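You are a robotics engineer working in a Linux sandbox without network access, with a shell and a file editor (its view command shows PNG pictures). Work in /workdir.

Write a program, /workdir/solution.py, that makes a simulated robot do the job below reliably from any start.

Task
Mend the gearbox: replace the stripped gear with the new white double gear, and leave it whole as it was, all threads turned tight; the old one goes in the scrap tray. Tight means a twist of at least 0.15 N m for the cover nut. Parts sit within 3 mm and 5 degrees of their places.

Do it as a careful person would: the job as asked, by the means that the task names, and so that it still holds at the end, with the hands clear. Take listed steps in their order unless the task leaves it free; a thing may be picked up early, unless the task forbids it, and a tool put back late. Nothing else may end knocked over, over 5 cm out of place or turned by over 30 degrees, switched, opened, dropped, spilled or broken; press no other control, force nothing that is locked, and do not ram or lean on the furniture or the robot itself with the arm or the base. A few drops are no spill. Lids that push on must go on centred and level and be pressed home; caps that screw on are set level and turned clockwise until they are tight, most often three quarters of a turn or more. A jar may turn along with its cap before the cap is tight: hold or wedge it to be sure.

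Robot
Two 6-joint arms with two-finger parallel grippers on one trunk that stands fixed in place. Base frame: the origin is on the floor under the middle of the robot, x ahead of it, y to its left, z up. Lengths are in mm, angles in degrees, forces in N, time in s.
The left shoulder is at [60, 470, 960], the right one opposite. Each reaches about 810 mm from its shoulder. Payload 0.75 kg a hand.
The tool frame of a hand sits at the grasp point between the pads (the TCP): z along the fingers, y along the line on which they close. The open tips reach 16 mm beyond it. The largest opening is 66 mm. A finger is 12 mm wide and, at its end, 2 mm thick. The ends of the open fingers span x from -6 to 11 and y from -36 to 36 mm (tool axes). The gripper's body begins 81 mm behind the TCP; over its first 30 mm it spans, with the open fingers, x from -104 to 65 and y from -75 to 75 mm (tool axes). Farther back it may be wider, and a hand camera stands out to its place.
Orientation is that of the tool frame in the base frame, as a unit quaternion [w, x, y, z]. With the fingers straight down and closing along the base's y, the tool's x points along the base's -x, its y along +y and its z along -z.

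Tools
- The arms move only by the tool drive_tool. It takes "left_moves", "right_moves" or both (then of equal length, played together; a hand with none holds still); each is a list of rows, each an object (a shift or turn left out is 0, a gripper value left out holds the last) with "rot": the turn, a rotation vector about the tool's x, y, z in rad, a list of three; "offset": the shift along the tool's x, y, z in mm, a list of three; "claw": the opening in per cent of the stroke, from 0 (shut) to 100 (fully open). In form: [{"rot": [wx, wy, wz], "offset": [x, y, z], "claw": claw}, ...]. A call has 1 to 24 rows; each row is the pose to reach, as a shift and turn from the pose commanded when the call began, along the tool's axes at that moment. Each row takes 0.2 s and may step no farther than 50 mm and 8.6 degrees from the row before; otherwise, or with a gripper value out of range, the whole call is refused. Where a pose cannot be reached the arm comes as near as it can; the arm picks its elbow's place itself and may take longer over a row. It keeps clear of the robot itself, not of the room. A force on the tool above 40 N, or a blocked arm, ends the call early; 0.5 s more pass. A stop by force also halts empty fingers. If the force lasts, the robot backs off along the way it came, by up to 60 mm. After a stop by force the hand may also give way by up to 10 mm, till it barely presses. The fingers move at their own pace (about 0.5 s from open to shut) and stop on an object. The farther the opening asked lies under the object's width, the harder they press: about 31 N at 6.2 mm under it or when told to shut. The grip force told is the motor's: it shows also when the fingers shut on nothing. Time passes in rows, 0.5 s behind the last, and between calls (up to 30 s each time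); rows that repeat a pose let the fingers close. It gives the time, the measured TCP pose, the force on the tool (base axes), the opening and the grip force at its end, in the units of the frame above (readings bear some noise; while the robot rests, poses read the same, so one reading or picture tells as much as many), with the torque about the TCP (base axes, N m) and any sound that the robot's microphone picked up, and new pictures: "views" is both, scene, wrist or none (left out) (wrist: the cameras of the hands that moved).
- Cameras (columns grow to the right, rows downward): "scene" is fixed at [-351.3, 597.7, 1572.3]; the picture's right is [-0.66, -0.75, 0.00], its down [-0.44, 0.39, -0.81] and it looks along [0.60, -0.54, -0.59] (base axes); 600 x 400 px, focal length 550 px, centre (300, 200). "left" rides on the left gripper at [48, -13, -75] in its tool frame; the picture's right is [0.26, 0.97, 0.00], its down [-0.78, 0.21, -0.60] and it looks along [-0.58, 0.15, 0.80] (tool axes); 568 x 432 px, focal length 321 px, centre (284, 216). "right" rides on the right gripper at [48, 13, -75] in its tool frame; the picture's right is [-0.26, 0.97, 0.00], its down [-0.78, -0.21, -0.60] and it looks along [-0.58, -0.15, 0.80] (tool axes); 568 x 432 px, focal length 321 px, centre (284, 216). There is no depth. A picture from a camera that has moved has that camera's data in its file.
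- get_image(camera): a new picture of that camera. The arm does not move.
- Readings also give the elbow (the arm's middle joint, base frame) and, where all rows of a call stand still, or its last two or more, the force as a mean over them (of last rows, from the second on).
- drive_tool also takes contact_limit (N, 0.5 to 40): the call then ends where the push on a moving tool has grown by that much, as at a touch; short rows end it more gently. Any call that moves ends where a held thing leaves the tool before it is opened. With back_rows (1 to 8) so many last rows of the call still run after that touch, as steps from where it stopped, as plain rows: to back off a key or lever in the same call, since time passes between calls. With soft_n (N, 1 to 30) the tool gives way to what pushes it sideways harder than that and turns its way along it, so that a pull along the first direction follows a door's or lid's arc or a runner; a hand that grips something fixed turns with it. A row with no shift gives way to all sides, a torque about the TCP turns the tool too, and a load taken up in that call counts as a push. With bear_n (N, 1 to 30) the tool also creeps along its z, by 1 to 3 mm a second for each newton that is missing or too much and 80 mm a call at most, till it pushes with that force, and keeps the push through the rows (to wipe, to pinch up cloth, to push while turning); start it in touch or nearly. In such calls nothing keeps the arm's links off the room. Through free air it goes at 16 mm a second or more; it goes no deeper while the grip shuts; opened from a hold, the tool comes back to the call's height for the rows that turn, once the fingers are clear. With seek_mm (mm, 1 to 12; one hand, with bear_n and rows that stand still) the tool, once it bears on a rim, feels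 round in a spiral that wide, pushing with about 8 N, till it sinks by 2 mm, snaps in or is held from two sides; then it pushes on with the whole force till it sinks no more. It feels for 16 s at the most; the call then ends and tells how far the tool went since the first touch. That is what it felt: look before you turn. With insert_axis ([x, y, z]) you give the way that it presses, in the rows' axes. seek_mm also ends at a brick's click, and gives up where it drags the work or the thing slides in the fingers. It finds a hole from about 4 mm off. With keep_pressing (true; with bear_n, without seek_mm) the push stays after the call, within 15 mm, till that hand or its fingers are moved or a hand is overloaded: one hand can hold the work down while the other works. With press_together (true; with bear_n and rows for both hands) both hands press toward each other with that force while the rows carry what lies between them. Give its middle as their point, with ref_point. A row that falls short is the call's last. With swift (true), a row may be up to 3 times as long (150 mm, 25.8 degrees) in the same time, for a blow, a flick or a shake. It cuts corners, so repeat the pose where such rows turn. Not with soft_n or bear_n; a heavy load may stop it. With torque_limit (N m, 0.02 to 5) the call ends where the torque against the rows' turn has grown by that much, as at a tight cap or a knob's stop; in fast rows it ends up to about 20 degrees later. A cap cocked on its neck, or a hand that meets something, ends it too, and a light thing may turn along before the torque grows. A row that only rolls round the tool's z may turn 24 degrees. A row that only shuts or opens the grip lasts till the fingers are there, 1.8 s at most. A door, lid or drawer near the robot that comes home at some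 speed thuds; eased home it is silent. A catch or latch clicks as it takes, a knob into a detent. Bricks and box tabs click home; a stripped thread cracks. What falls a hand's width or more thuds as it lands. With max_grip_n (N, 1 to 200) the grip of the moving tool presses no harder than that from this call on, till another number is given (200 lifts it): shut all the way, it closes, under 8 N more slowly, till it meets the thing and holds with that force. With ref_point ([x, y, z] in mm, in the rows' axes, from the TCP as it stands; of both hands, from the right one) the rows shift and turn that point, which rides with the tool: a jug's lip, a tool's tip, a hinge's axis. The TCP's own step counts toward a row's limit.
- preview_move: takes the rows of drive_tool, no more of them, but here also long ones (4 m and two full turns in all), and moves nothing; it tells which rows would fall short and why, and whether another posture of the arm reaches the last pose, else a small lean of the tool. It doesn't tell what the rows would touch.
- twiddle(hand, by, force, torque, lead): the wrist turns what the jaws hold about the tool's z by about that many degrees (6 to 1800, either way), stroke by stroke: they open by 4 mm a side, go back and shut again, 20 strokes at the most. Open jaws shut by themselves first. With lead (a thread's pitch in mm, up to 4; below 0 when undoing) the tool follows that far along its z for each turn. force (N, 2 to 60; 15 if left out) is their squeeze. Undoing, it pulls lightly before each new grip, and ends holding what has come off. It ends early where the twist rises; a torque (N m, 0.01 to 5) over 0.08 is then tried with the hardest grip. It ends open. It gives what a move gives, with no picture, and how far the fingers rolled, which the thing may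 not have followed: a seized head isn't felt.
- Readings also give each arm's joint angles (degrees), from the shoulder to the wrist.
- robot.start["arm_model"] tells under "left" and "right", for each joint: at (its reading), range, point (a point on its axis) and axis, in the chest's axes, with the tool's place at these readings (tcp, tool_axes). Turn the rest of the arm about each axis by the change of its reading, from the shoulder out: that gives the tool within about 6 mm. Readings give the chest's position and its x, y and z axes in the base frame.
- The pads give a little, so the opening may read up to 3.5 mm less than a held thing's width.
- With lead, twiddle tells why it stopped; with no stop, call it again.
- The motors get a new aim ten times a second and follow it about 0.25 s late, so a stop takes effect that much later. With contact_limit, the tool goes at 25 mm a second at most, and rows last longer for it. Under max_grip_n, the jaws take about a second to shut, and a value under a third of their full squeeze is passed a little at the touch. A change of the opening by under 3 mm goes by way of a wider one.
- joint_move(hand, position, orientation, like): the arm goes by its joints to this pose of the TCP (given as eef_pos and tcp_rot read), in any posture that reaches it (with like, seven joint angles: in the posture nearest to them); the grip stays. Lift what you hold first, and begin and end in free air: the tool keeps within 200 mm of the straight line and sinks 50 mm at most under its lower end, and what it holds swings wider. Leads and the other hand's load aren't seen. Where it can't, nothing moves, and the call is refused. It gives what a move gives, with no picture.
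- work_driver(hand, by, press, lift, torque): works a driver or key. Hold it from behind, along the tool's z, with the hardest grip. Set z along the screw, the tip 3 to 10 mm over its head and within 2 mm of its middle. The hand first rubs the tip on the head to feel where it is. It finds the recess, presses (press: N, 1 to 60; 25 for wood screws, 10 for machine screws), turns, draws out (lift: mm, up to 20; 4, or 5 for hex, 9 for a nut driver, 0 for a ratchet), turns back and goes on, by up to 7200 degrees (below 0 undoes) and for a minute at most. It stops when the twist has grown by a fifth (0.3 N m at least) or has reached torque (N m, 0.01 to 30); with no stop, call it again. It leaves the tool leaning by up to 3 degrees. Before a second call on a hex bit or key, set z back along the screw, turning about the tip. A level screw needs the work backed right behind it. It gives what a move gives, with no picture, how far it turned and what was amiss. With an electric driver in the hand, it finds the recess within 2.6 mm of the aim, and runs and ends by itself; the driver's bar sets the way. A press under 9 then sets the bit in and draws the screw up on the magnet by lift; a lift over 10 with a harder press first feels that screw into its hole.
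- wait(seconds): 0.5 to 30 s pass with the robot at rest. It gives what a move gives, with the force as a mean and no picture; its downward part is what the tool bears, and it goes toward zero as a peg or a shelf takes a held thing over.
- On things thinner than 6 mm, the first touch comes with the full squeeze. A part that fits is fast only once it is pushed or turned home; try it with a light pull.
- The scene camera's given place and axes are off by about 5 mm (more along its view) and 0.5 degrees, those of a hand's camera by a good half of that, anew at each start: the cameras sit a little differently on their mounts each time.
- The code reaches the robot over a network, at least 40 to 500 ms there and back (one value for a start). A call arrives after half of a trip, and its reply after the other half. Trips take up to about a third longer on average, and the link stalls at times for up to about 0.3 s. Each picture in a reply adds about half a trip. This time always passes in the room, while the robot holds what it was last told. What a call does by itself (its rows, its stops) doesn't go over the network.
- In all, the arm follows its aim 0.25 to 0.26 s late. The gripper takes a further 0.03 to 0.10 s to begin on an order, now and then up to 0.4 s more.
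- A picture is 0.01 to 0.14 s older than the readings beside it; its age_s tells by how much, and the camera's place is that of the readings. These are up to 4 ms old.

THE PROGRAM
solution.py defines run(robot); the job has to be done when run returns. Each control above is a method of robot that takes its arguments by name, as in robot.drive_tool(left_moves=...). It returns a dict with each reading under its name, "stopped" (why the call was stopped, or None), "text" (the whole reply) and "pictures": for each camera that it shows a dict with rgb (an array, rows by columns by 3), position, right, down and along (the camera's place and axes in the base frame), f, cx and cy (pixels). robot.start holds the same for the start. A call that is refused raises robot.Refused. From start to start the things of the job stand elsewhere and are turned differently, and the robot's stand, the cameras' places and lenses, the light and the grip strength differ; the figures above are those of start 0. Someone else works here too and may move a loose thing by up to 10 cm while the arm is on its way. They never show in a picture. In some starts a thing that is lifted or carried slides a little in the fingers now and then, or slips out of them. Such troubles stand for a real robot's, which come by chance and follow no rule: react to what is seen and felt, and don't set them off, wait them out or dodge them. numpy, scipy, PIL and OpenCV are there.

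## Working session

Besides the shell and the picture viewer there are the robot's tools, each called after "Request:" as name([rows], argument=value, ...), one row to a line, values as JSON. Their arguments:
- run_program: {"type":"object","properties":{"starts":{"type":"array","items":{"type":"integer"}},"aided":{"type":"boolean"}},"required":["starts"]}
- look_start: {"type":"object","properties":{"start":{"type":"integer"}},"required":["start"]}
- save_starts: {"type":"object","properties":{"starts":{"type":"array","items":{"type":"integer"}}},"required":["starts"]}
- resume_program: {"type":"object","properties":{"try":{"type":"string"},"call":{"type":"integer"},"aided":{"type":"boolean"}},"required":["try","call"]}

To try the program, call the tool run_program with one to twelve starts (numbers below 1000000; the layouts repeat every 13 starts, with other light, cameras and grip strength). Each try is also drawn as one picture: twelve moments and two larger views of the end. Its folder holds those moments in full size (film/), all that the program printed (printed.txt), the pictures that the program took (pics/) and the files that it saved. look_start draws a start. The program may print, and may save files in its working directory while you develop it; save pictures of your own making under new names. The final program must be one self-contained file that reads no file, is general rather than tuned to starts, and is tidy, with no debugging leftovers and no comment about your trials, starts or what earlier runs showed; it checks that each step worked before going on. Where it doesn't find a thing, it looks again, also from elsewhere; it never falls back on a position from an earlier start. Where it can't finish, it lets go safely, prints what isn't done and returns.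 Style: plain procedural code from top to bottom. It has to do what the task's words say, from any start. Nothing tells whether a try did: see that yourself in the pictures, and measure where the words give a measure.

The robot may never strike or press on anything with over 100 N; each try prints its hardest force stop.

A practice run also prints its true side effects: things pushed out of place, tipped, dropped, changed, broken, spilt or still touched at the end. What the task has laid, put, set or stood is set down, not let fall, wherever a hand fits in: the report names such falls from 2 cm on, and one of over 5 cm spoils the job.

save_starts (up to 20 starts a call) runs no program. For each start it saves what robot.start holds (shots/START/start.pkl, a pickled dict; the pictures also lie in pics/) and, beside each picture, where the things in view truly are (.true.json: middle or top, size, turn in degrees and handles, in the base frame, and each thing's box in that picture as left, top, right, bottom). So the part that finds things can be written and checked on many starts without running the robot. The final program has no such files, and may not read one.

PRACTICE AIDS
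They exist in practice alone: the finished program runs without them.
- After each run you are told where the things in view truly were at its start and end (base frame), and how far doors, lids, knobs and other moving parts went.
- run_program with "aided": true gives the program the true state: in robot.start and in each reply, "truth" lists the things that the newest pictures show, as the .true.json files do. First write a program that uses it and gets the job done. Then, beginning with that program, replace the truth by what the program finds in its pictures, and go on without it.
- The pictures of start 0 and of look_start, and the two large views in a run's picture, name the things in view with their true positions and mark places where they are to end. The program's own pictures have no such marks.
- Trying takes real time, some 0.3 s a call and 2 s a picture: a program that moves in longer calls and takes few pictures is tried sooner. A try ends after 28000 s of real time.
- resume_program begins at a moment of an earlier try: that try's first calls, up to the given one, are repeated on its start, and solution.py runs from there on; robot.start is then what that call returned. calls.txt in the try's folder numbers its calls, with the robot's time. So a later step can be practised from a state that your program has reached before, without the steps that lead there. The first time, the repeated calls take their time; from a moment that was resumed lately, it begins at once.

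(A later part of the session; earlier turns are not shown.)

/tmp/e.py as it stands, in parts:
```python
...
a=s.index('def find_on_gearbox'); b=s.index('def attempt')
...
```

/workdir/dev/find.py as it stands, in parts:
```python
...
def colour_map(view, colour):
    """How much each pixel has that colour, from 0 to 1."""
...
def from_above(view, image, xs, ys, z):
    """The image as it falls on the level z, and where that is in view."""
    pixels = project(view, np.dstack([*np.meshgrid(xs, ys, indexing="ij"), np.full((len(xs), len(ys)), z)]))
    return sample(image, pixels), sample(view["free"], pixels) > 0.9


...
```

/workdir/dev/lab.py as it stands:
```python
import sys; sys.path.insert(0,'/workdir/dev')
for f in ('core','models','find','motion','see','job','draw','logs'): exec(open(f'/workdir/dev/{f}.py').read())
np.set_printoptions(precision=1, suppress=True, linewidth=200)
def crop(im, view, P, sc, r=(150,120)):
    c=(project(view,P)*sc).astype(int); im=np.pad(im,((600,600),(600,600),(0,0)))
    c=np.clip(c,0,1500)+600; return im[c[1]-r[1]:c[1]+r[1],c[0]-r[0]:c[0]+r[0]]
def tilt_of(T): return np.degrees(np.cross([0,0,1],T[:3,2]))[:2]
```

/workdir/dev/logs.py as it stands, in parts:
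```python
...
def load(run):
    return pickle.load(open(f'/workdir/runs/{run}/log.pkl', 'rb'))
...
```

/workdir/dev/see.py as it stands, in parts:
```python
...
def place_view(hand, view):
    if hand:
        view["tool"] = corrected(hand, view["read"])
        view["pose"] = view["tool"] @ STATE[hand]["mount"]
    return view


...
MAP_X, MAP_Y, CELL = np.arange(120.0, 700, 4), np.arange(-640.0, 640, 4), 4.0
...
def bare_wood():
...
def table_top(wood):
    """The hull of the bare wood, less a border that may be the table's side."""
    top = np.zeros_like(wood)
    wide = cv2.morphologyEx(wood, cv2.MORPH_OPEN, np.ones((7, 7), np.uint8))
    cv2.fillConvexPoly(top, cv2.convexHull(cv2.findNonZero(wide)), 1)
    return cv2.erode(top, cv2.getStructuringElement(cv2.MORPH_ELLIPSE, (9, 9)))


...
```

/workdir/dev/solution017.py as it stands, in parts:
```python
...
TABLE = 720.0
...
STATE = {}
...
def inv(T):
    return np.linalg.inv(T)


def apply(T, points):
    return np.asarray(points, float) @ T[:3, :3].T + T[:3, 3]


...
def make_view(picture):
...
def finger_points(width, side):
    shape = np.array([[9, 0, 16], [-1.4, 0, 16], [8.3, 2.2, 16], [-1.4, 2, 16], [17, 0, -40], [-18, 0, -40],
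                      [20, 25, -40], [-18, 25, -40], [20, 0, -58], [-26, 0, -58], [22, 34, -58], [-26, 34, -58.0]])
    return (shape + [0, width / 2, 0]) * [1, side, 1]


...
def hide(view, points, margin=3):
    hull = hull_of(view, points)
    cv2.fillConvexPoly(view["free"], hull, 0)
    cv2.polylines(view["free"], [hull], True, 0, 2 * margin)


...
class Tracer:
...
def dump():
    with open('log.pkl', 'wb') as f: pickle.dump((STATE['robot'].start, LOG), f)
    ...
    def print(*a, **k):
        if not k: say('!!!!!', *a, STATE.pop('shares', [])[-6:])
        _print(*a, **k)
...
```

View /tmp/a.png

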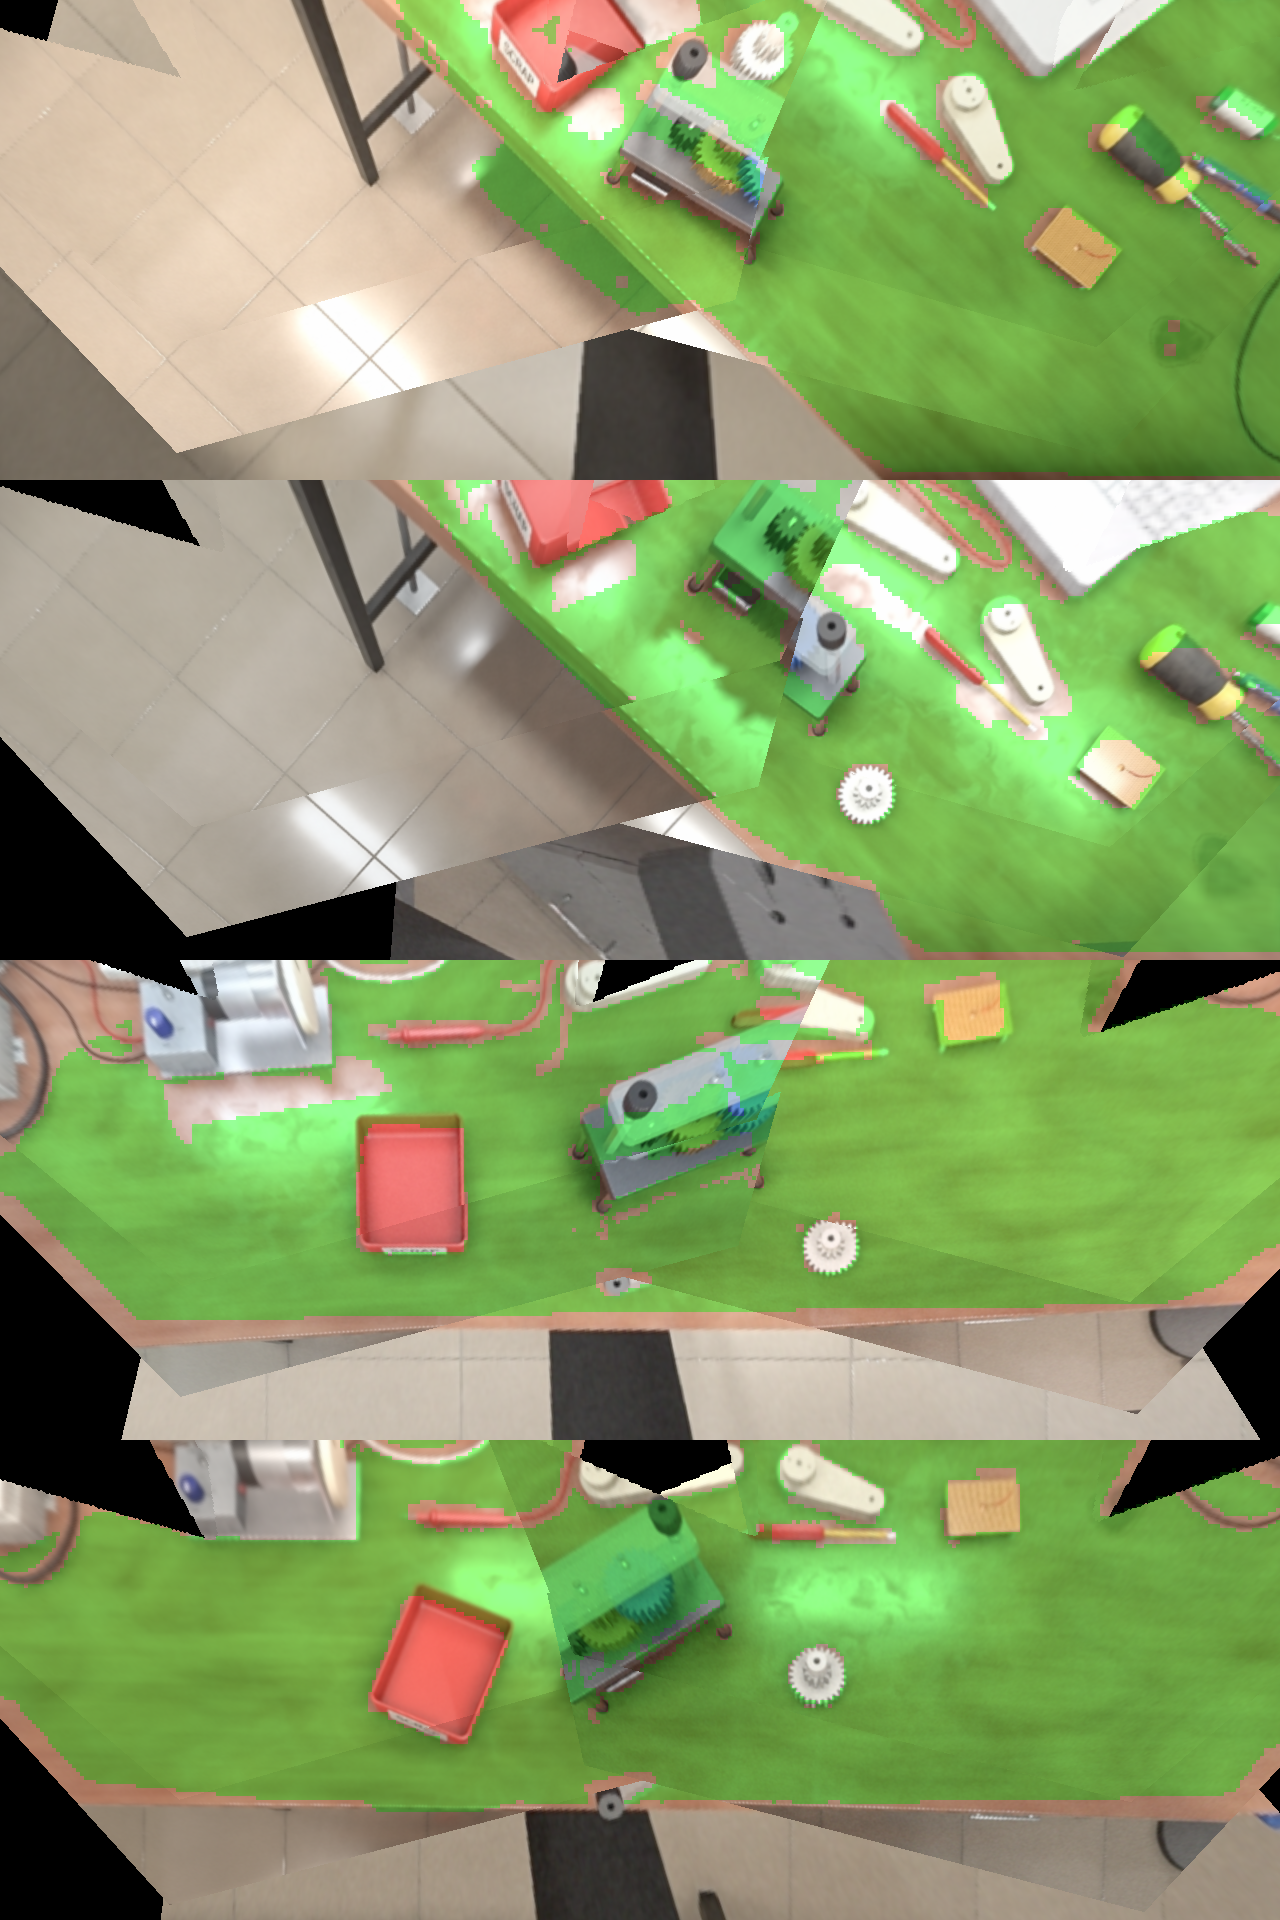

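```bash
cd /workdir && cat dev/logs.py; ls runs | awk -F_ '{print $1}' | uniq -c | tr '\n' ' '; ls runs/026_start76; du -sh runs; df -h /workdir | tail -1; ls shots | tr '\n' ' '
```

```text
import pickle, glob, sys
def load(run):
    return pickle.load(open(f'/workdir/runs/{run}/log.pkl', 'rb'))
def shots(run):
    start, log = load(run)
    return {n: e for e in log for n in [e[0]] if e[1] == 'get_image'}
class Replay:
    def __init__(s, r): s.r = r; s.n = 0
    def get_image(s, camera): return s.r
def view_of(e):
    """restores STATE as it was at that picture and returns (hand, view)"""
    n, name, kw, r, st, last = e
    import copy
    STATE.update(copy.deepcopy(st)); STATE['reply'] = last; STATE['robot'] = Replay(r)
    h = kw['camera']
    return h, (look(h) if h != 'scene' else make_view(r['pictures'][h]))
def truth_of(e, name): return [t for t in e[3]['truth'] if t['name'] == name and 'centre' in t]
      1 002       1 003       1 004       1 005       1 006       1 008       1 009       2 010       1 011       3 012       6 013       3 014       8 015      12 016      12 017      12 018       1 019      12 020       1 021       1 022       1 023       1 024       1 025      12 026 calls.txt
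film
film.png
log.pkl
pics
printed.txt
solution.py
trace.txt
11G	runs
/dev/vda        252G   13G   69G  16% /
0 1 10 11 12 13 14 15 16 17 18 19 2 20 21 22 23 24 25 26 27 28 29 3 30 31 32 4 5 6 7 8 9 
```

```bash
cd /workdir && mkdir -p cache && cat > dev/cache_survey.py <<'E'
exec(open('/workdir/dev/lab.py').read())
import os, pickle
for d in sorted(glob.glob('/workdir/runs/*/log.pkl')):
    run=d.split('/')[-2]
    if int(run[:3]) not in (15,16,17,18,20) and int(run[:3])<26: continue
    if os.path.exists(f'/workdir/cache/{run}.pkl'): continue
    try:
        start,LOG=load(run); e=next(e for e in LOG if 'home' in e[4] and 'tray' in e[4]['where'])
    except Exception as x: print(run,'no',x); continue
    pics=[(m[2]['camera'],m[3]['pictures'][m[2]['camera']]) for m in LOG if m[1]=='get_image' and m[0]<12]
    pickle.dump((e[4],pics),open(f'/workdir/cache/{run}.pkl','wb'))
    del LOG
E
time python dev/cache_survey.py; ls cache | wc -l
```

```text
015_start13 no 
015_start14 no 
015_start15 no 
015_start16 no 
015_start18 no 
015_start20 no 
015_start22 no 
015_start24 no 
018_start51 no 
59
real	0m9.699s
user	0m4.550s
sys	0m2.967s
```

```bash
cd /workdir && cat > dev/tt.py <<'E'
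exec(open('/workdir/dev/lab.py').read())
import os, pickle
from PIL import Image
RUNS=sorted(f[:-4] for f in os.listdir('/workdir/cache'))
def setup(run):
    st,pics=pickle.load(open(f'/workdir/cache/{run}.pkl','rb')); STATE.clear(); STATE.update(st); STATE['views']=[]
    for cam,p in pics:
        v=make_view(p)
        if cam!='scene':
            v['read']=v['pose']@inv(STATE[cam]['told mount']); place_view(cam,v)
            for f in (1,-1): hide(v,apply(v['tool'],finger_points(66,f)))
        STATE['views'].append((None if cam=='scene' else cam,v))
def layout(run): return int(run.split('start')[1])%13
def backdrop():
    img=np.zeros((len(MAP_X),len(MAP_Y),3))
    for hand,v in STATE['views'][::-1]:
        for c in range(3):
            val,seen=from_above(v,v['rgb'][...,c],MAP_X,MAP_Y,TABLE); img[...,c][seen]=val[seen]
    return 255*(img/255)**.7
E
cat > /tmp/t1.py <<'E'
exec(open('/workdir/dev/tt.py').read())
for run in RUNS:
    setup(run); out=[]
    for hand,v in STATE['views']:
        logs=np.log(v['rgb']+12); warm=logs[...,0]-logs[...,1]; w=colour_map(v,'wood')
        wa,seen=from_above(v,warm,MAP_X,MAP_Y,TABLE); wo,_=from_above(v,w,MAP_X,MAP_Y,TABLE)
        m=seen&(wo>0.4)
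        fl=seen&(MAP_X[:,None]<215)&(MAP_Y[None]>0) if layout(run) not in (7,11) else seen&(MAP_Y[None]>0)&(MAP_X[:,None]<330+MAP_Y[None]*0.7)
        out.append('%s %.2f/%.2f f%.2f'%((hand or 's')[0],np.median(wa[m]),np.percentile(wa[m],10),np.percentile(wa[fl],97) if fl.sum()>50 else 0))
    print(run,layout(run),' | '.join(out))
E
python /tmp/t1.py
```

```text
016_start14 1 r 0.35/0.30 f0.00 | r 0.35/0.31 f0.00 | l 0.40/0.30 f0.00 | l 0.40/0.33 f0.12 | s 0.29/0.25 f0.11
016_start17 4 r 0.34/0.28 f0.00 | r 0.34/0.30 f0.00 | l 0.38/0.27 f0.00 | l 0.38/0.32 f0.43 | s 0.41/0.35 f0.05
016_start18 5 r 0.36/0.26 f0.00 | r 0.36/0.28 f0.00 | l 0.36/0.26 f0.00 | l 0.37/0.28 f0.08 | s 0.37/0.27 f0.14
016_start19 6 r 0.34/0.27 f0.00 | r 0.35/0.28 f0.00 | l 0.34/0.25 f0.00 | l 0.36/0.27 f0.09 | s 0.37/0.25 f0.19
016_start20 7 l 0.33/0.22 f0.12 | l 0.32/0.22 f0.17 | r 0.38/0.24 f0.00 | r 0.39/0.26 f0.12 | s 0.39/0.32 f0.13
016_start21 8 l 0.36/0.27 f0.00 | l 0.37/0.31 f0.09 | r 0.42/0.38 f0.00 | r 0.42/0.38 f0.00 | s 0.39/0.28 f0.14
016_start22 9 r 0.37/0.26 f0.00 | r 0.37/0.27 f0.00 | l 0.34/0.26 f0.00 | l 0.34/0.26 f0.05 | s 0.34/0.30 f-0.02
016_start23 10 l 0.32/0.24 f0.00 | l 0.34/0.25 f0.04 | r 0.37/0.26 f0.00 | r 0.38/0.28 f0.00 | s 0.31/0.26 f0.05
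016_start24 11 l 0.33/0.23 f0.15 | l 0.34/0.21 f0.18 | r 0.34/0.23 f0.00 | r 0.36/0.25 f0.10 | s 0.37/0.27 f0.11
016_start25 12 r 0.42/0.37 f0.00 | r 0.42/0.39 f0.00 | l 0.41/0.31 f0.00 | l 0.42/0.32 f0.13 | s 0.38/0.34 f0.02
016_start27 1 r 0.38/0.25 f0.00 | r 0.40/0.28 f0.00 | l 0.38/0.25 f0.00 | l 0.40/0.28 f0.13 | s 0.35/0.27 f0.11
016_start31 5 l 0.37/0.26 f0.00 | l 0.39/0.29 f0.12 | r 0.44/0.30 f0.00 | r 0.44/0.32 f0.00 | s 0.36/0.26 f0.13
017_start33 7 l 0.33/0.21 f0.13 | l 0.33/0.22 f0.16 | r 0.36/0.24 f0.00 | r 0.37/0.26 f0.11 | s 0.40/0.35 f0.11
017_start34 8 l 0.39/0.25 f0.00 | l 0.42/0.29 f0.00 | r 0.36/0.27 f0.00 | r 0.37/0.29 f0.00 | s 0.36/0.27 f0.11
017_start35 9 r 0.32/0.24 f0.00 | r 0.32/0.25 f0.00 | l 0.29/0.23 f0.00 | l 0.30/0.23 f0.00 | s 0.33/0.26 f0.05
017_start36 10 l 0.40/0.25 f0.00 | l 0.42/0.26 f0.14 | r 0.39/0.27 f0.00 | r 0.39/0.29 f0.00 | s 0.39/0.29 f0.14
017_start37 11 l 0.32/0.22 f0.10 | l 0.33/0.21 f0.14 | r 0.34/0.23 f0.00 | r 0.35/0.25 f0.09 | s 0.34/0.27 f0.07
017_start38 12 r 0.36/0.26 f0.00 | r 0.36/0.27 f0.00 | l 0.40/0.25 f0.00 | l 0.43/0.26 f0.00 | s 0.37/0.31 f0.11
017_start39 0 r 0.35/0.25 f0.00 | r 0.35/0.26 f0.00 | l 0.36/0.27 f0.00 | l 0.37/0.26 f0.08 | s 0.35/0.23 f0.09
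017_start40 1 r 0.31/0.25 f0.00 | r 0.32/0.25 f0.00 | l 0.33/0.25 f0.00 | l 0.34/0.26 f0.07 | s 0.31/0.22 f0.11
017_start41 2 r 0.37/0.27 f0.00 | r 0.38/0.27 f0.00 | l 0.37/0.27 f0.00 | l 0.37/0.25 f0.10 | s 0.35/0.27 f0.11
017_start42 3 l 0.35/0.23 f0.00 | l 0.37/0.26 f0.10 | r 0.37/0.26 f0.00 | r 0.38/0.30 f0.00 | s 0.35/0.25 f0.15
017_start43 4 r 0.41/0.26 f0.00 | r 0.42/0.32 f0.00 | l 0.39/0.24 f0.00 | l 0.42/0.28 f0.49 | s 0.40/0.27 f0.45
017_start44 5 l 0.36/0.27 f0.00 | l 0.37/0.31 f0.07 | r 0.38/0.33 f0.00 | r 0.37/0.33 f0.00 | s 0.34/0.25 f0.13
018_start45 6 r 0.35/0.27 f0.00 | r 0.36/0.27 f0.00 | l 0.33/0.25 f0.00 | l 0.35/0.27 f0.07 | s 0.29/0.21 f0.11
018_start46 7 l 0.32/0.22 f0.11 | l 0.32/0.22 f0.15 | r 0.37/0.24 f0.00 | r 0.38/0.26 f0.12 | s 0.34/0.30 f0.07
018_start47 8 l 0.39/0.25 f0.00 | l 0.42/0.28 f0.15 | r 0.41/0.28 f0.00 | r 0.41/0.30 f0.00 | s 0.38/0.34 f0.16
018_start48 9 r 0.37/0.26 f0.00 | r 0.37/0.27 f0.00 | l 0.37/0.27 f0.00 | l 0.38/0.27 f0.10 | s 0.38/0.32 f0.12
018_start49 10 r 0.36/0.27 f0.00 | r 0.36/0.29 f0.00 | l 0.35/0.24 f0.00 | l 0.37/0.26 f0.09 | s 0.33/0.28 f0.10
018_start50 11 l 0.34/0.22 f0.14 | l 0.34/0.21 f0.17 | r 0.34/0.23 f0.00 | r 0.36/0.25 f0.10 | s 0.33/0.24 f0.07
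018_start52 0 r 0.36/0.25 f0.00 | r 0.37/0.26 f0.00 | l 0.35/0.26 f0.00 | l 0.35/0.25 f0.08 | s 0.38/0.29 f0.17
018_start53 1 r 0.33/0.25 f0.00 | r 0.34/0.26 f0.00 | l 0.30/0.23 f0.00 | l 0.31/0.25 f0.03 | s 0.37/0.23 f0.31
018_start54 2 r 0.36/0.30 f0.00 | r 0.36/0.31 f0.00 | l 0.33/0.26 f0.00 | l 0.34/0.27 f0.05 | s 0.34/0.30 f0.05
018_start55 3 l 0.33/0.23 f0.00 | l 0.35/0.26 f0.07 | r 0.33/0.27 f0.00 | r 0.35/0.29 f0.00 | s 0.33/0.29 f0.13
018_start56 4 r 0.37/0.24 f0.00 | r 0.37/0.30 f0.00 | l 0.36/0.23 f0.00 | l 0.38/0.28 f0.43 | s 0.34/0.28 f-0.01
020_start49 10 r 0.36/0.27 f0.00 | r 0.36/0.29 f0.00 | l 0.35/0.24 f0.00 | l 0.37/0.26 f0.09 | s 0.33/0.28 f0.10
020_start51 12 r 0.36/0.28 f0.00 | r 0.35/0.27 f0.00 | l 0.34/0.27 f0.00 | l 0.34/0.29 f0.06 | s 0.34/0.28 f0.08
020_start57 5 r 0.37/0.26 f0.00 | r 0.37/0.28 f0.00 | l 0.36/0.27 f0.00 | l 0.38/0.30 f0.09 | s 0.30/0.23 f0.04
020_start58 6 l 0.34/0.25 f0.00 | l 0.35/0.26 f0.08 | r 0.35/0.26 f0.00 | r 0.36/0.28 f0.00 | s 0.34/0.27 f0.17
020_start59 7 l 0.32/0.21 f0.13 | l 0.31/0.21 f0.17 | r 0.34/0.24 f0.00 | r 0.36/0.25 f0.09 | s 0.38/0.32 f0.11
020_start60 8 l 0.36/0.23 f0.00 | l 0.39/0.26 f0.00 | r 0.39/0.27 f0.00 | r 0.40/0.29 f0.00 | s 0.38/0.28 f0.13
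020_start61 9 r 0.44/0.26 f0.00 | r 0.44/0.25 f0.00 | l 0.39/0.26 f0.00 | l 0.40/0.26 f0.12 | s 0.40/0.34 f0.12
020_start62 10 l 0.34/0.27 f0.00 | l 0.35/0.29 f0.06 | r 0.34/0.30 f0.00 | r 0.34/0.30 f0.00 | s 0.32/0.27 f0.10
020_start63 11 l 0.33/0.23 f0.11 | l 0.34/0.21 f0.17 | r 0.39/0.29 f0.00 | r 0.40/0.31 f0.11 | s 0.36/0.32 f0.11
020_start64 12 r 0.40/0.26 f0.00 | r 0.40/0.27 f0.00 | l 0.34/0.24 f0.00 | l 0.35/0.25 f0.08 | s 0.35/0.30 f0.10
020_start65 0 r 0.39/0.28 f0.00 | r 0.39/0.28 f0.00 | l 0.39/0.34 f0.00 | l 0.39/0.33 f0.12 | s 0.38/0.31 f0.11
020_start66 1 r 0.35/0.25 f0.00 | r 0.36/0.28 f0.00 | l 0.34/0.25 f0.00 | l 0.35/0.27 f0.08 | s 0.34/0.26 f0.14
026_start67 2 r 0.32/0.25 f0.00 | r 0.32/0.25 f0.00 | l 0.31/0.27 f0.00 | l 0.30/0.26 f0.03 | s 0.29/0.25 f0.03
026_start68 3 l 0.33/0.23 f0.00 | l 0.35/0.26 f0.08 | r 0.35/0.27 f0.00 | r 0.37/0.29 f0.00 | s 0.35/0.31 f0.14
026_start69 4 r 0.37/0.24 f0.00 | r 0.37/0.29 f0.00 | l 0.36/0.23 f0.00 | l 0.38/0.28 f0.45 | s 0.36/0.30 f0.42
026_start70 5 r 0.37/0.26 f0.00 | r 0.38/0.26 f0.00 | l 0.38/0.26 f0.00 | l 0.41/0.29 f0.12 | s 0.37/0.28 f0.10
026_start71 6 r 0.32/0.26 f0.00 | r 0.34/0.26 f0.00 | l 0.36/0.25 f0.00 | l 0.38/0.28 f0.10 | s 0.38/0.31 f0.04
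026_start72 7 l 0.31/0.22 f0.11 | l 0.31/0.21 f0.15 | r 0.34/0.24 f0.00 | r 0.34/0.25 f0.08 | s 0.36/0.27 f0.20
026_start73 8 l 0.31/0.25 f0.00 | l 0.33/0.28 f0.00 | r 0.43/0.39 f0.00 | r 0.43/0.39 f0.00 | s 0.34/0.27 f0.08
026_start74 9 r 0.35/0.25 f0.00 | r 0.35/0.27 f0.00 | l 0.29/0.24 f0.00 | l 0.30/0.24 f0.01 | s 0.29/0.23 f0.02
026_start75 10 r 0.38/0.28 f0.00 | r 0.38/0.29 f0.00 | l 0.43/0.31 f0.00 | l 0.44/0.34 f0.15 | s 0.40/0.29 f0.14
026_start76 11 l 0.36/0.23 f0.18 | l 0.38/0.24 f0.21 | r 0.38/0.28 f0.00 | r 0.39/0.31 f0.10 | s 0.39/0.26 f0.12
026_start77 12 r 0.35/0.31 f0.00 | r 0.35/0.32 f0.00 | l 0.35/0.27 f0.00 | l 0.35/0.28 f0.00 | s 0.44/0.37 f0.07
026_start78 0 r 0.35/0.30 f0.00 | r 0.35/0.30 f0.00 | l 0.38/0.29 f0.00 | l 0.38/0.28 f0.13 | s 0.27/0.22 f0.01
```

```bash
cd /workdir && cat > /tmp/t2.py <<'E'
exec(open('/workdir/dev/tt.py').read())
def deep(view):
    logs=np.log(view['rgb']+12); warm=logs[...,0]-logs[...,1]; wood=colour_map(view,'wood')
    return wood*(warm>0.75*np.average(warm,weights=wood+1e-6))
def top2():
    seen_by,against=np.zeros((2,len(MAP_X),len(MAP_Y)),bool)
    for hand,view in STATE['views']:
        wood,seen=from_above(place_view(hand,view),deep(view),MAP_X,MAP_Y,TABLE)
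        against|=seen&(wood<0.5)
        if hand: seen_by|=seen
    wide=cv2.morphologyEx((seen_by&~against).astype(np.uint8),cv2.MORPH_OPEN,np.ones((5,5),np.uint8))
    top=np.zeros_like(wide); cv2.fillConvexPoly(top,cv2.convexHull(cv2.findNonZero(wide)),1)
    return top
rows={}
for run in RUNS:
    setup(run); old=table_top(bare_wood()); new=top2()
    L=layout(run)
    if L not in rows: rows[L]=[backdrop(),[]]
    rows[L][1].append((old,new))
ims=[]
for L in sorted(rows):
    img=np.kron(rows[L][0],np.ones((2,2,1))).clip(0,255).astype(np.uint8).copy()
    for old,new in rows[L][1]:
        for m,c in ((old,(0,160,0)),(new,(0,0,255))):
            cs,_=cv2.findContours(np.kron(m,np.ones((2,2))).astype(np.uint8),cv2.RETR_EXTERNAL,cv2.CHAIN_APPROX_NONE); cv2.drawContours(img,cs,-1,c,1)
    ims.append(img[::-1,::-1])
while len(ims)%3: ims.append(0*ims[0])
Image.fromarray(np.vstack([np.hstack(ims[i:i+3]) for i in range(0,len(ims),3)])).save('/tmp/a.png')
E
python /tmp/t2.py
```

```text
(no output)
```

View /tmp/a.png

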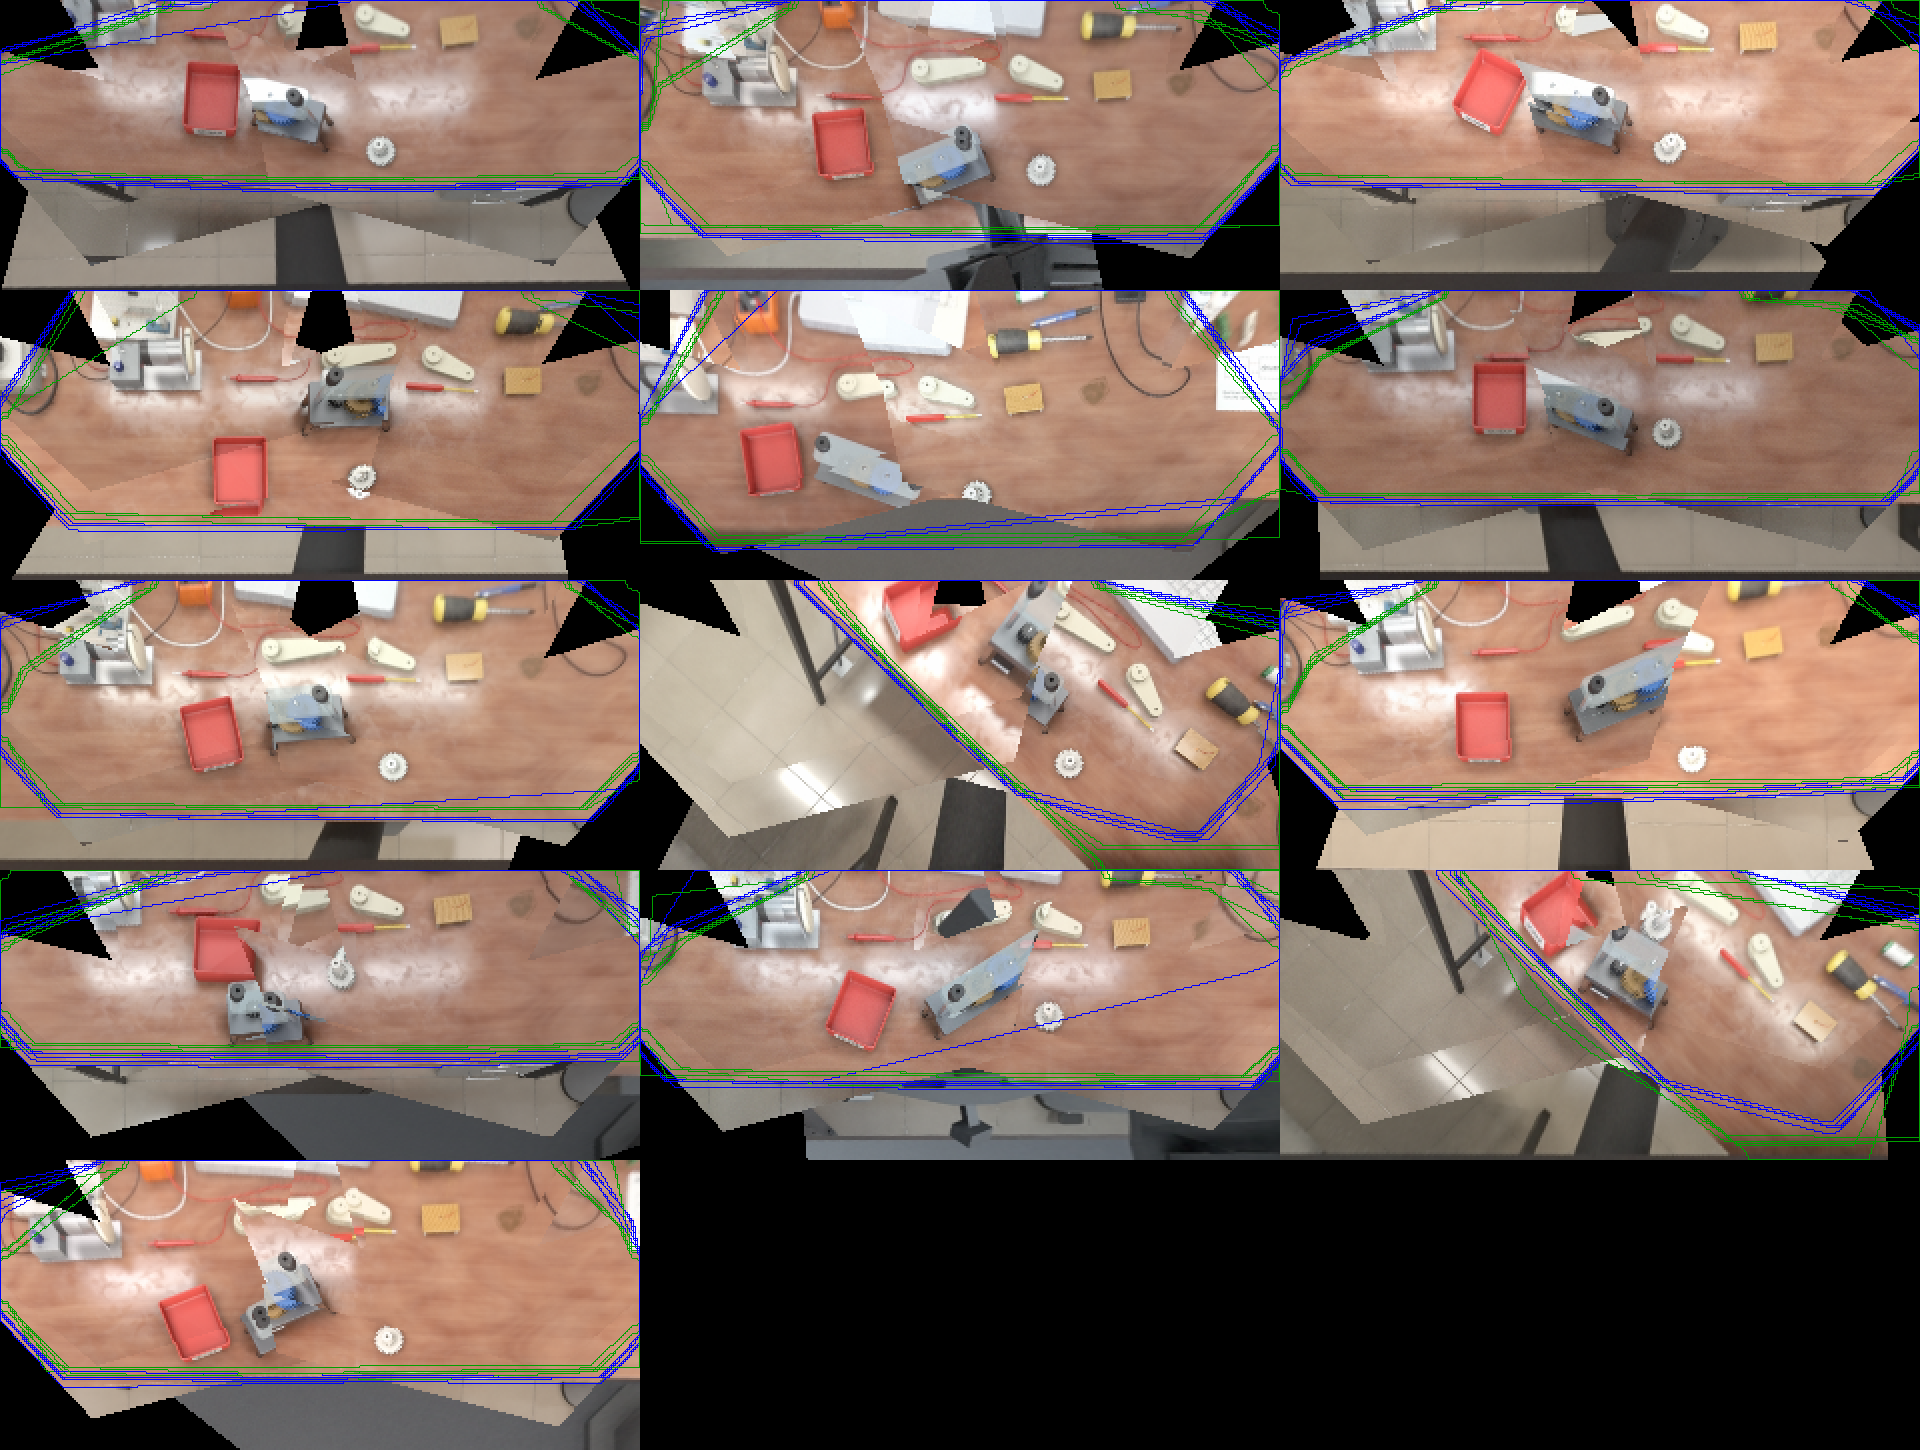

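```bash
cd /workdir && python - <<'E'
s=open('/tmp/t2.py').read()
s=s.replace("""        against|=seen&(wood<0.5)
        if hand: seen_by|=seen""","""        if hand: seen_by|=seen; against|=seen&(wood<0.5)""").replace("    return top\n","    return cv2.erode(top, cv2.getStructuringElement(cv2.MORPH_ELLIPSE, (9, 9)))\n")
open('/tmp/t2.py','w').write(s)
E
python /tmp/t2.py
```

```text
(no output)
```

View /tmp/a.png

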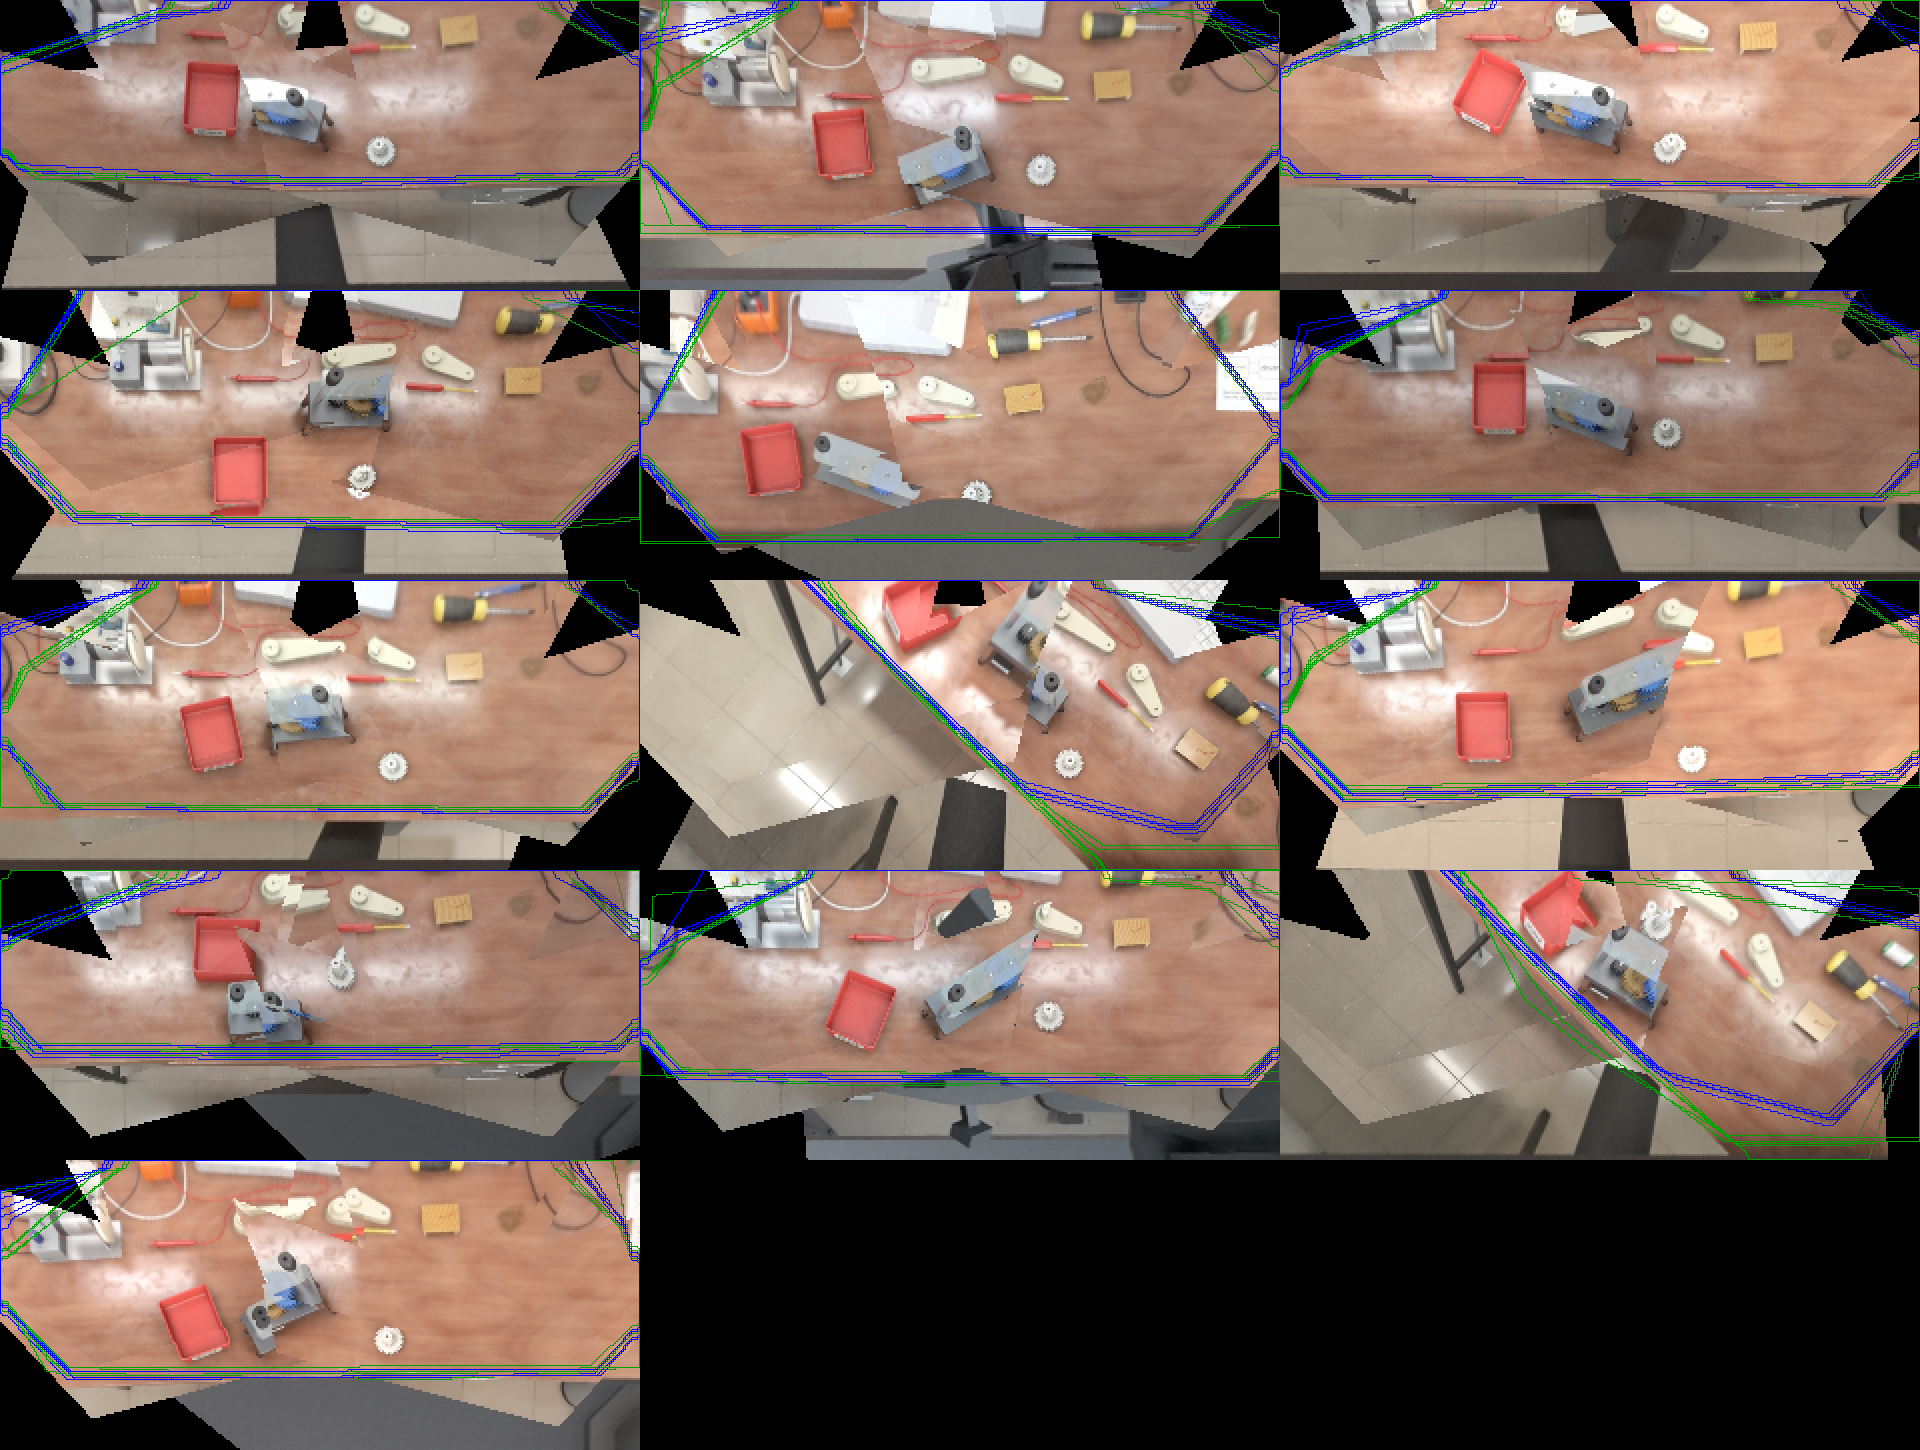

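```bash
cd /workdir && grep -n '!!!!!\|=====\|-----' runs/026_start75/trace.txt | cut -c1-200 | head -30; grep -h -B1 '!!!!!.*slipped' runs/0{16,17,18,20,26}*/trace.txt | cut -c1-170 | head -70
```

```text
29:===== remove left nut
99:===== remove right nut
177:===== remove cover
196:===== remove blue gear
215:!!!!! Once more: the blue gear slipped out of the hand []
216:----- recover blue gear [355.8 -65.6 720. ]
226:!!!!! Once more: the blue gear is nowhere to be seen ['bl 0.19', 'bl 0.17', 'bl 0.35', 'bl 0.38', 'bl 0.49', 'bl 0.59']
227:----- recover blue gear [355.8 -65.6 720. ]
237:!!!!! Once more: the blue gear is nowhere to be seen ['bl 0.20', 'bl 0.17', 'bl 0.28', 'bl 0.27', 'bl 0.48', 'bl 0.49']
238:----- recover blue gear [355.8 -65.6 720. ]
248:!!!!! Once more: the blue gear is nowhere to be seen ['bl 0.22', 'bl 0.21', 'bl 0.36', 'bl 0.29', 'bl 0.60', 'bl 0.42']
249:----- recover blue gear [355.8 -65.6 720. ]
259:!!!!! Stopped: the blue gear is nowhere to be seen ['bl 0.00', 'bl 0.16', 'bl 0.36', 'bl 0.24', 'bl 0.47', 'bl 0.50']
260:!!!!! Not done: remove blue gear; scrap stripped gear; refit white gear; refit blue gear; refit cover; refit right nut; refit left nut; slide_back []
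261:===== withdraw right
264:===== withdraw left
    #289 gearbox [406.5  16.1 766.1] -110.5 ['wh 0.85', 'ge 0.86'] T(408 12 769 y-109 t0) grip [16.2  0.4 37.5] rel [-0.1 -0.5 11.2] tilt [0. 1.] H(410 17 795 y160 t1)
!!!!! Once more: the white gear slipped out of the hand []
--
208 t=311 l set_claw<shut_on [381.2  75.8 806.8] off [ 0.6  3.6 -6.4] F [2.5, -5.1, -1.1] -0.01 w 17.0 33.1 roll -2.8  
!!!!! Once more: the blue gear slipped out of the hand []
--
    #194 gearbox [427.2  53.9 764.9] -99.9 ['ge 0.75'] T(424 51 769 y-97 t0) grip [ 4.4  0.1 17.9] rel [-0.6 -1.2 23.9] tilt [-0.6  0.2] yaw -0.1 H(423 51 830 y-97 t1)
!!!!! Once more: the cover slipped out of the hand []
--
    #199 gearbox [401.2 -28.4 765.2] -91.4 ['ge 0.84'] T(394 -27 769 y-87 t0) grip [ 3.5 -0.2 27.5] rel [-1.2  0.7 44.2] tilt [0.2 0.1] H(396 -59 833 y-86 t0)
!!!!! Once more: the blue gear slipped out of the hand []
--
315 t=456 r set_claw<shut_on [ 408.3 -323.4  735.7] off [-2.8  2.4 -8.1] F [3.1, 1.2, 0.0] -0.02 w 42.9 32.0 roll 68.9  
!!!!! Once more: the cover slipped out of the hand []
--
175 t=257 r set_claw<shut_on [ 377.9 -113.6  820.3] off [-2.9 -3.  -9.5] F [1.5, 2.3, 0.1] 0.04 w 42.6 33.2 roll -12.7  
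!!!!! Once more: the cover slipped out of the hand []
--
    #141 gearbox [330.   20.6 765. ] -68.5 ['ge 0.75'] T(336 27 769 y-68 t0) grip [ 3.5  0.2 17.7] rel [-1. -0. 24.] tilt [-0.1 -0.3] yaw -0.4 H(336 27 830 y-68 t0)
!!!!! Once more: the cover slipped out of the hand []
--
157 t=290 r set_claw<shut_on [342.2  -4.5 806.5] off [-5.1 -2.  -7.7] F [-0.4, 0.2, -0.6] -0.04 w 16.6 29.9 roll -1.3  
!!!!! Once more: the blue gear slipped out of the hand []
--
177 t=281 r travel<park [ 414.6 -318.8  776.8] off [3.9 3.3 7.7] F [0.8, 1.4, 1.7] -0.04 w 42.9 31.8 roll 64.3  
!!!!! Once more: the cover slipped out of the hand ['co 0.84']
--
    #425 gearbox [416.3  43.6 762.7] -115.9 ['le 0.76', 'ge 0.67'] T(412 40 775 y-118 t4) grip [ 4.2  1.  24.5] rel [ 4.3  1.3 19.4] tilt [0.8 0.9] H(445 104 833 y105 t4)
!!!!! Once more: the left nut slipped out of the hand []
--
145 t=266 l travel<park [361.1 394.1 775.2] off [-0.4 -3.5  4.5] F [3.3, 0.0, 2.2] 0.02 w 43.3 0.0 roll 37.3  
!!!!! Once more: the cover slipped out of the hand ['co 0.05', 'co 0.09']
--
159 t=285 r set_claw<shut_on [399.3 -14.9 805.7] off [-2.6 -3.3 -7.9] F [4.6, 7.2, 2.1] -0.02 w 16.8 22.1 roll 1.4  
!!!!! Once more: the blue gear slipped out of the hand []
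--
    #179 gearbox [394.5  14.1 764.6] -84.2 ['ge 0.89'] T(389 19 769 y-83 t0) grip [ 3.4  0.  31.1] rel [-1.7  1.  40.2] tilt [0.2 0.2] H(397 -7 814 y-76 t36)
!!!!! Once more: the blue gear slipped out of the hand []
--
377 t=550 l travel<come_down [379.   35.1 903.5] off [ 5.6 -4.9 30.7] F [3.2, -8.0, 26.2] -0.03 w 13.7 30.9 roll -55.2  ['stops so far: 1, the hardest at 49 N']
!!!!! Once more: the right nut slipped out of the hand ['ri 0.31', 'ri 0.38', 'ge 0.24']
--
!!!!! Once more: the left arm could not go on: stopped in row 9 (left hand): the force on the tool passed its limit at 40 N (the readings are from after the stop); the co
!!!!! Once more: the left nut slipped out of the hand []
--
!!!!! Once more: the left arm could not go on: stopped in row 5 (left hand): the arm was blocked; the commanded pose is now the measured one []
!!!!! Once more: the left nut slipped out of the hand []
--
282 t=416 r set_claw<shut_on [ 419.3 -330.3  748.3] off [-5.9  1.   2.8] F [-2.6, -0.9, -0.6] 0.02 w 16.8 30.0 roll -2.2  
!!!!! Once more: the blue gear slipped out of the hand []
--
    #187 gearbox [424.2 -12.9 763.7] -64.4 ['ge 0.81'] T(423 -12 769 y-62 t0) grip [ 2.4 -0.1 29.1] rel [-1.5  2.  41.7] tilt [-0.1 -0.1] H(440 -39 831 y-62 t0)
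!!!!! Once more: the blue gear slipped out of the hand []
```

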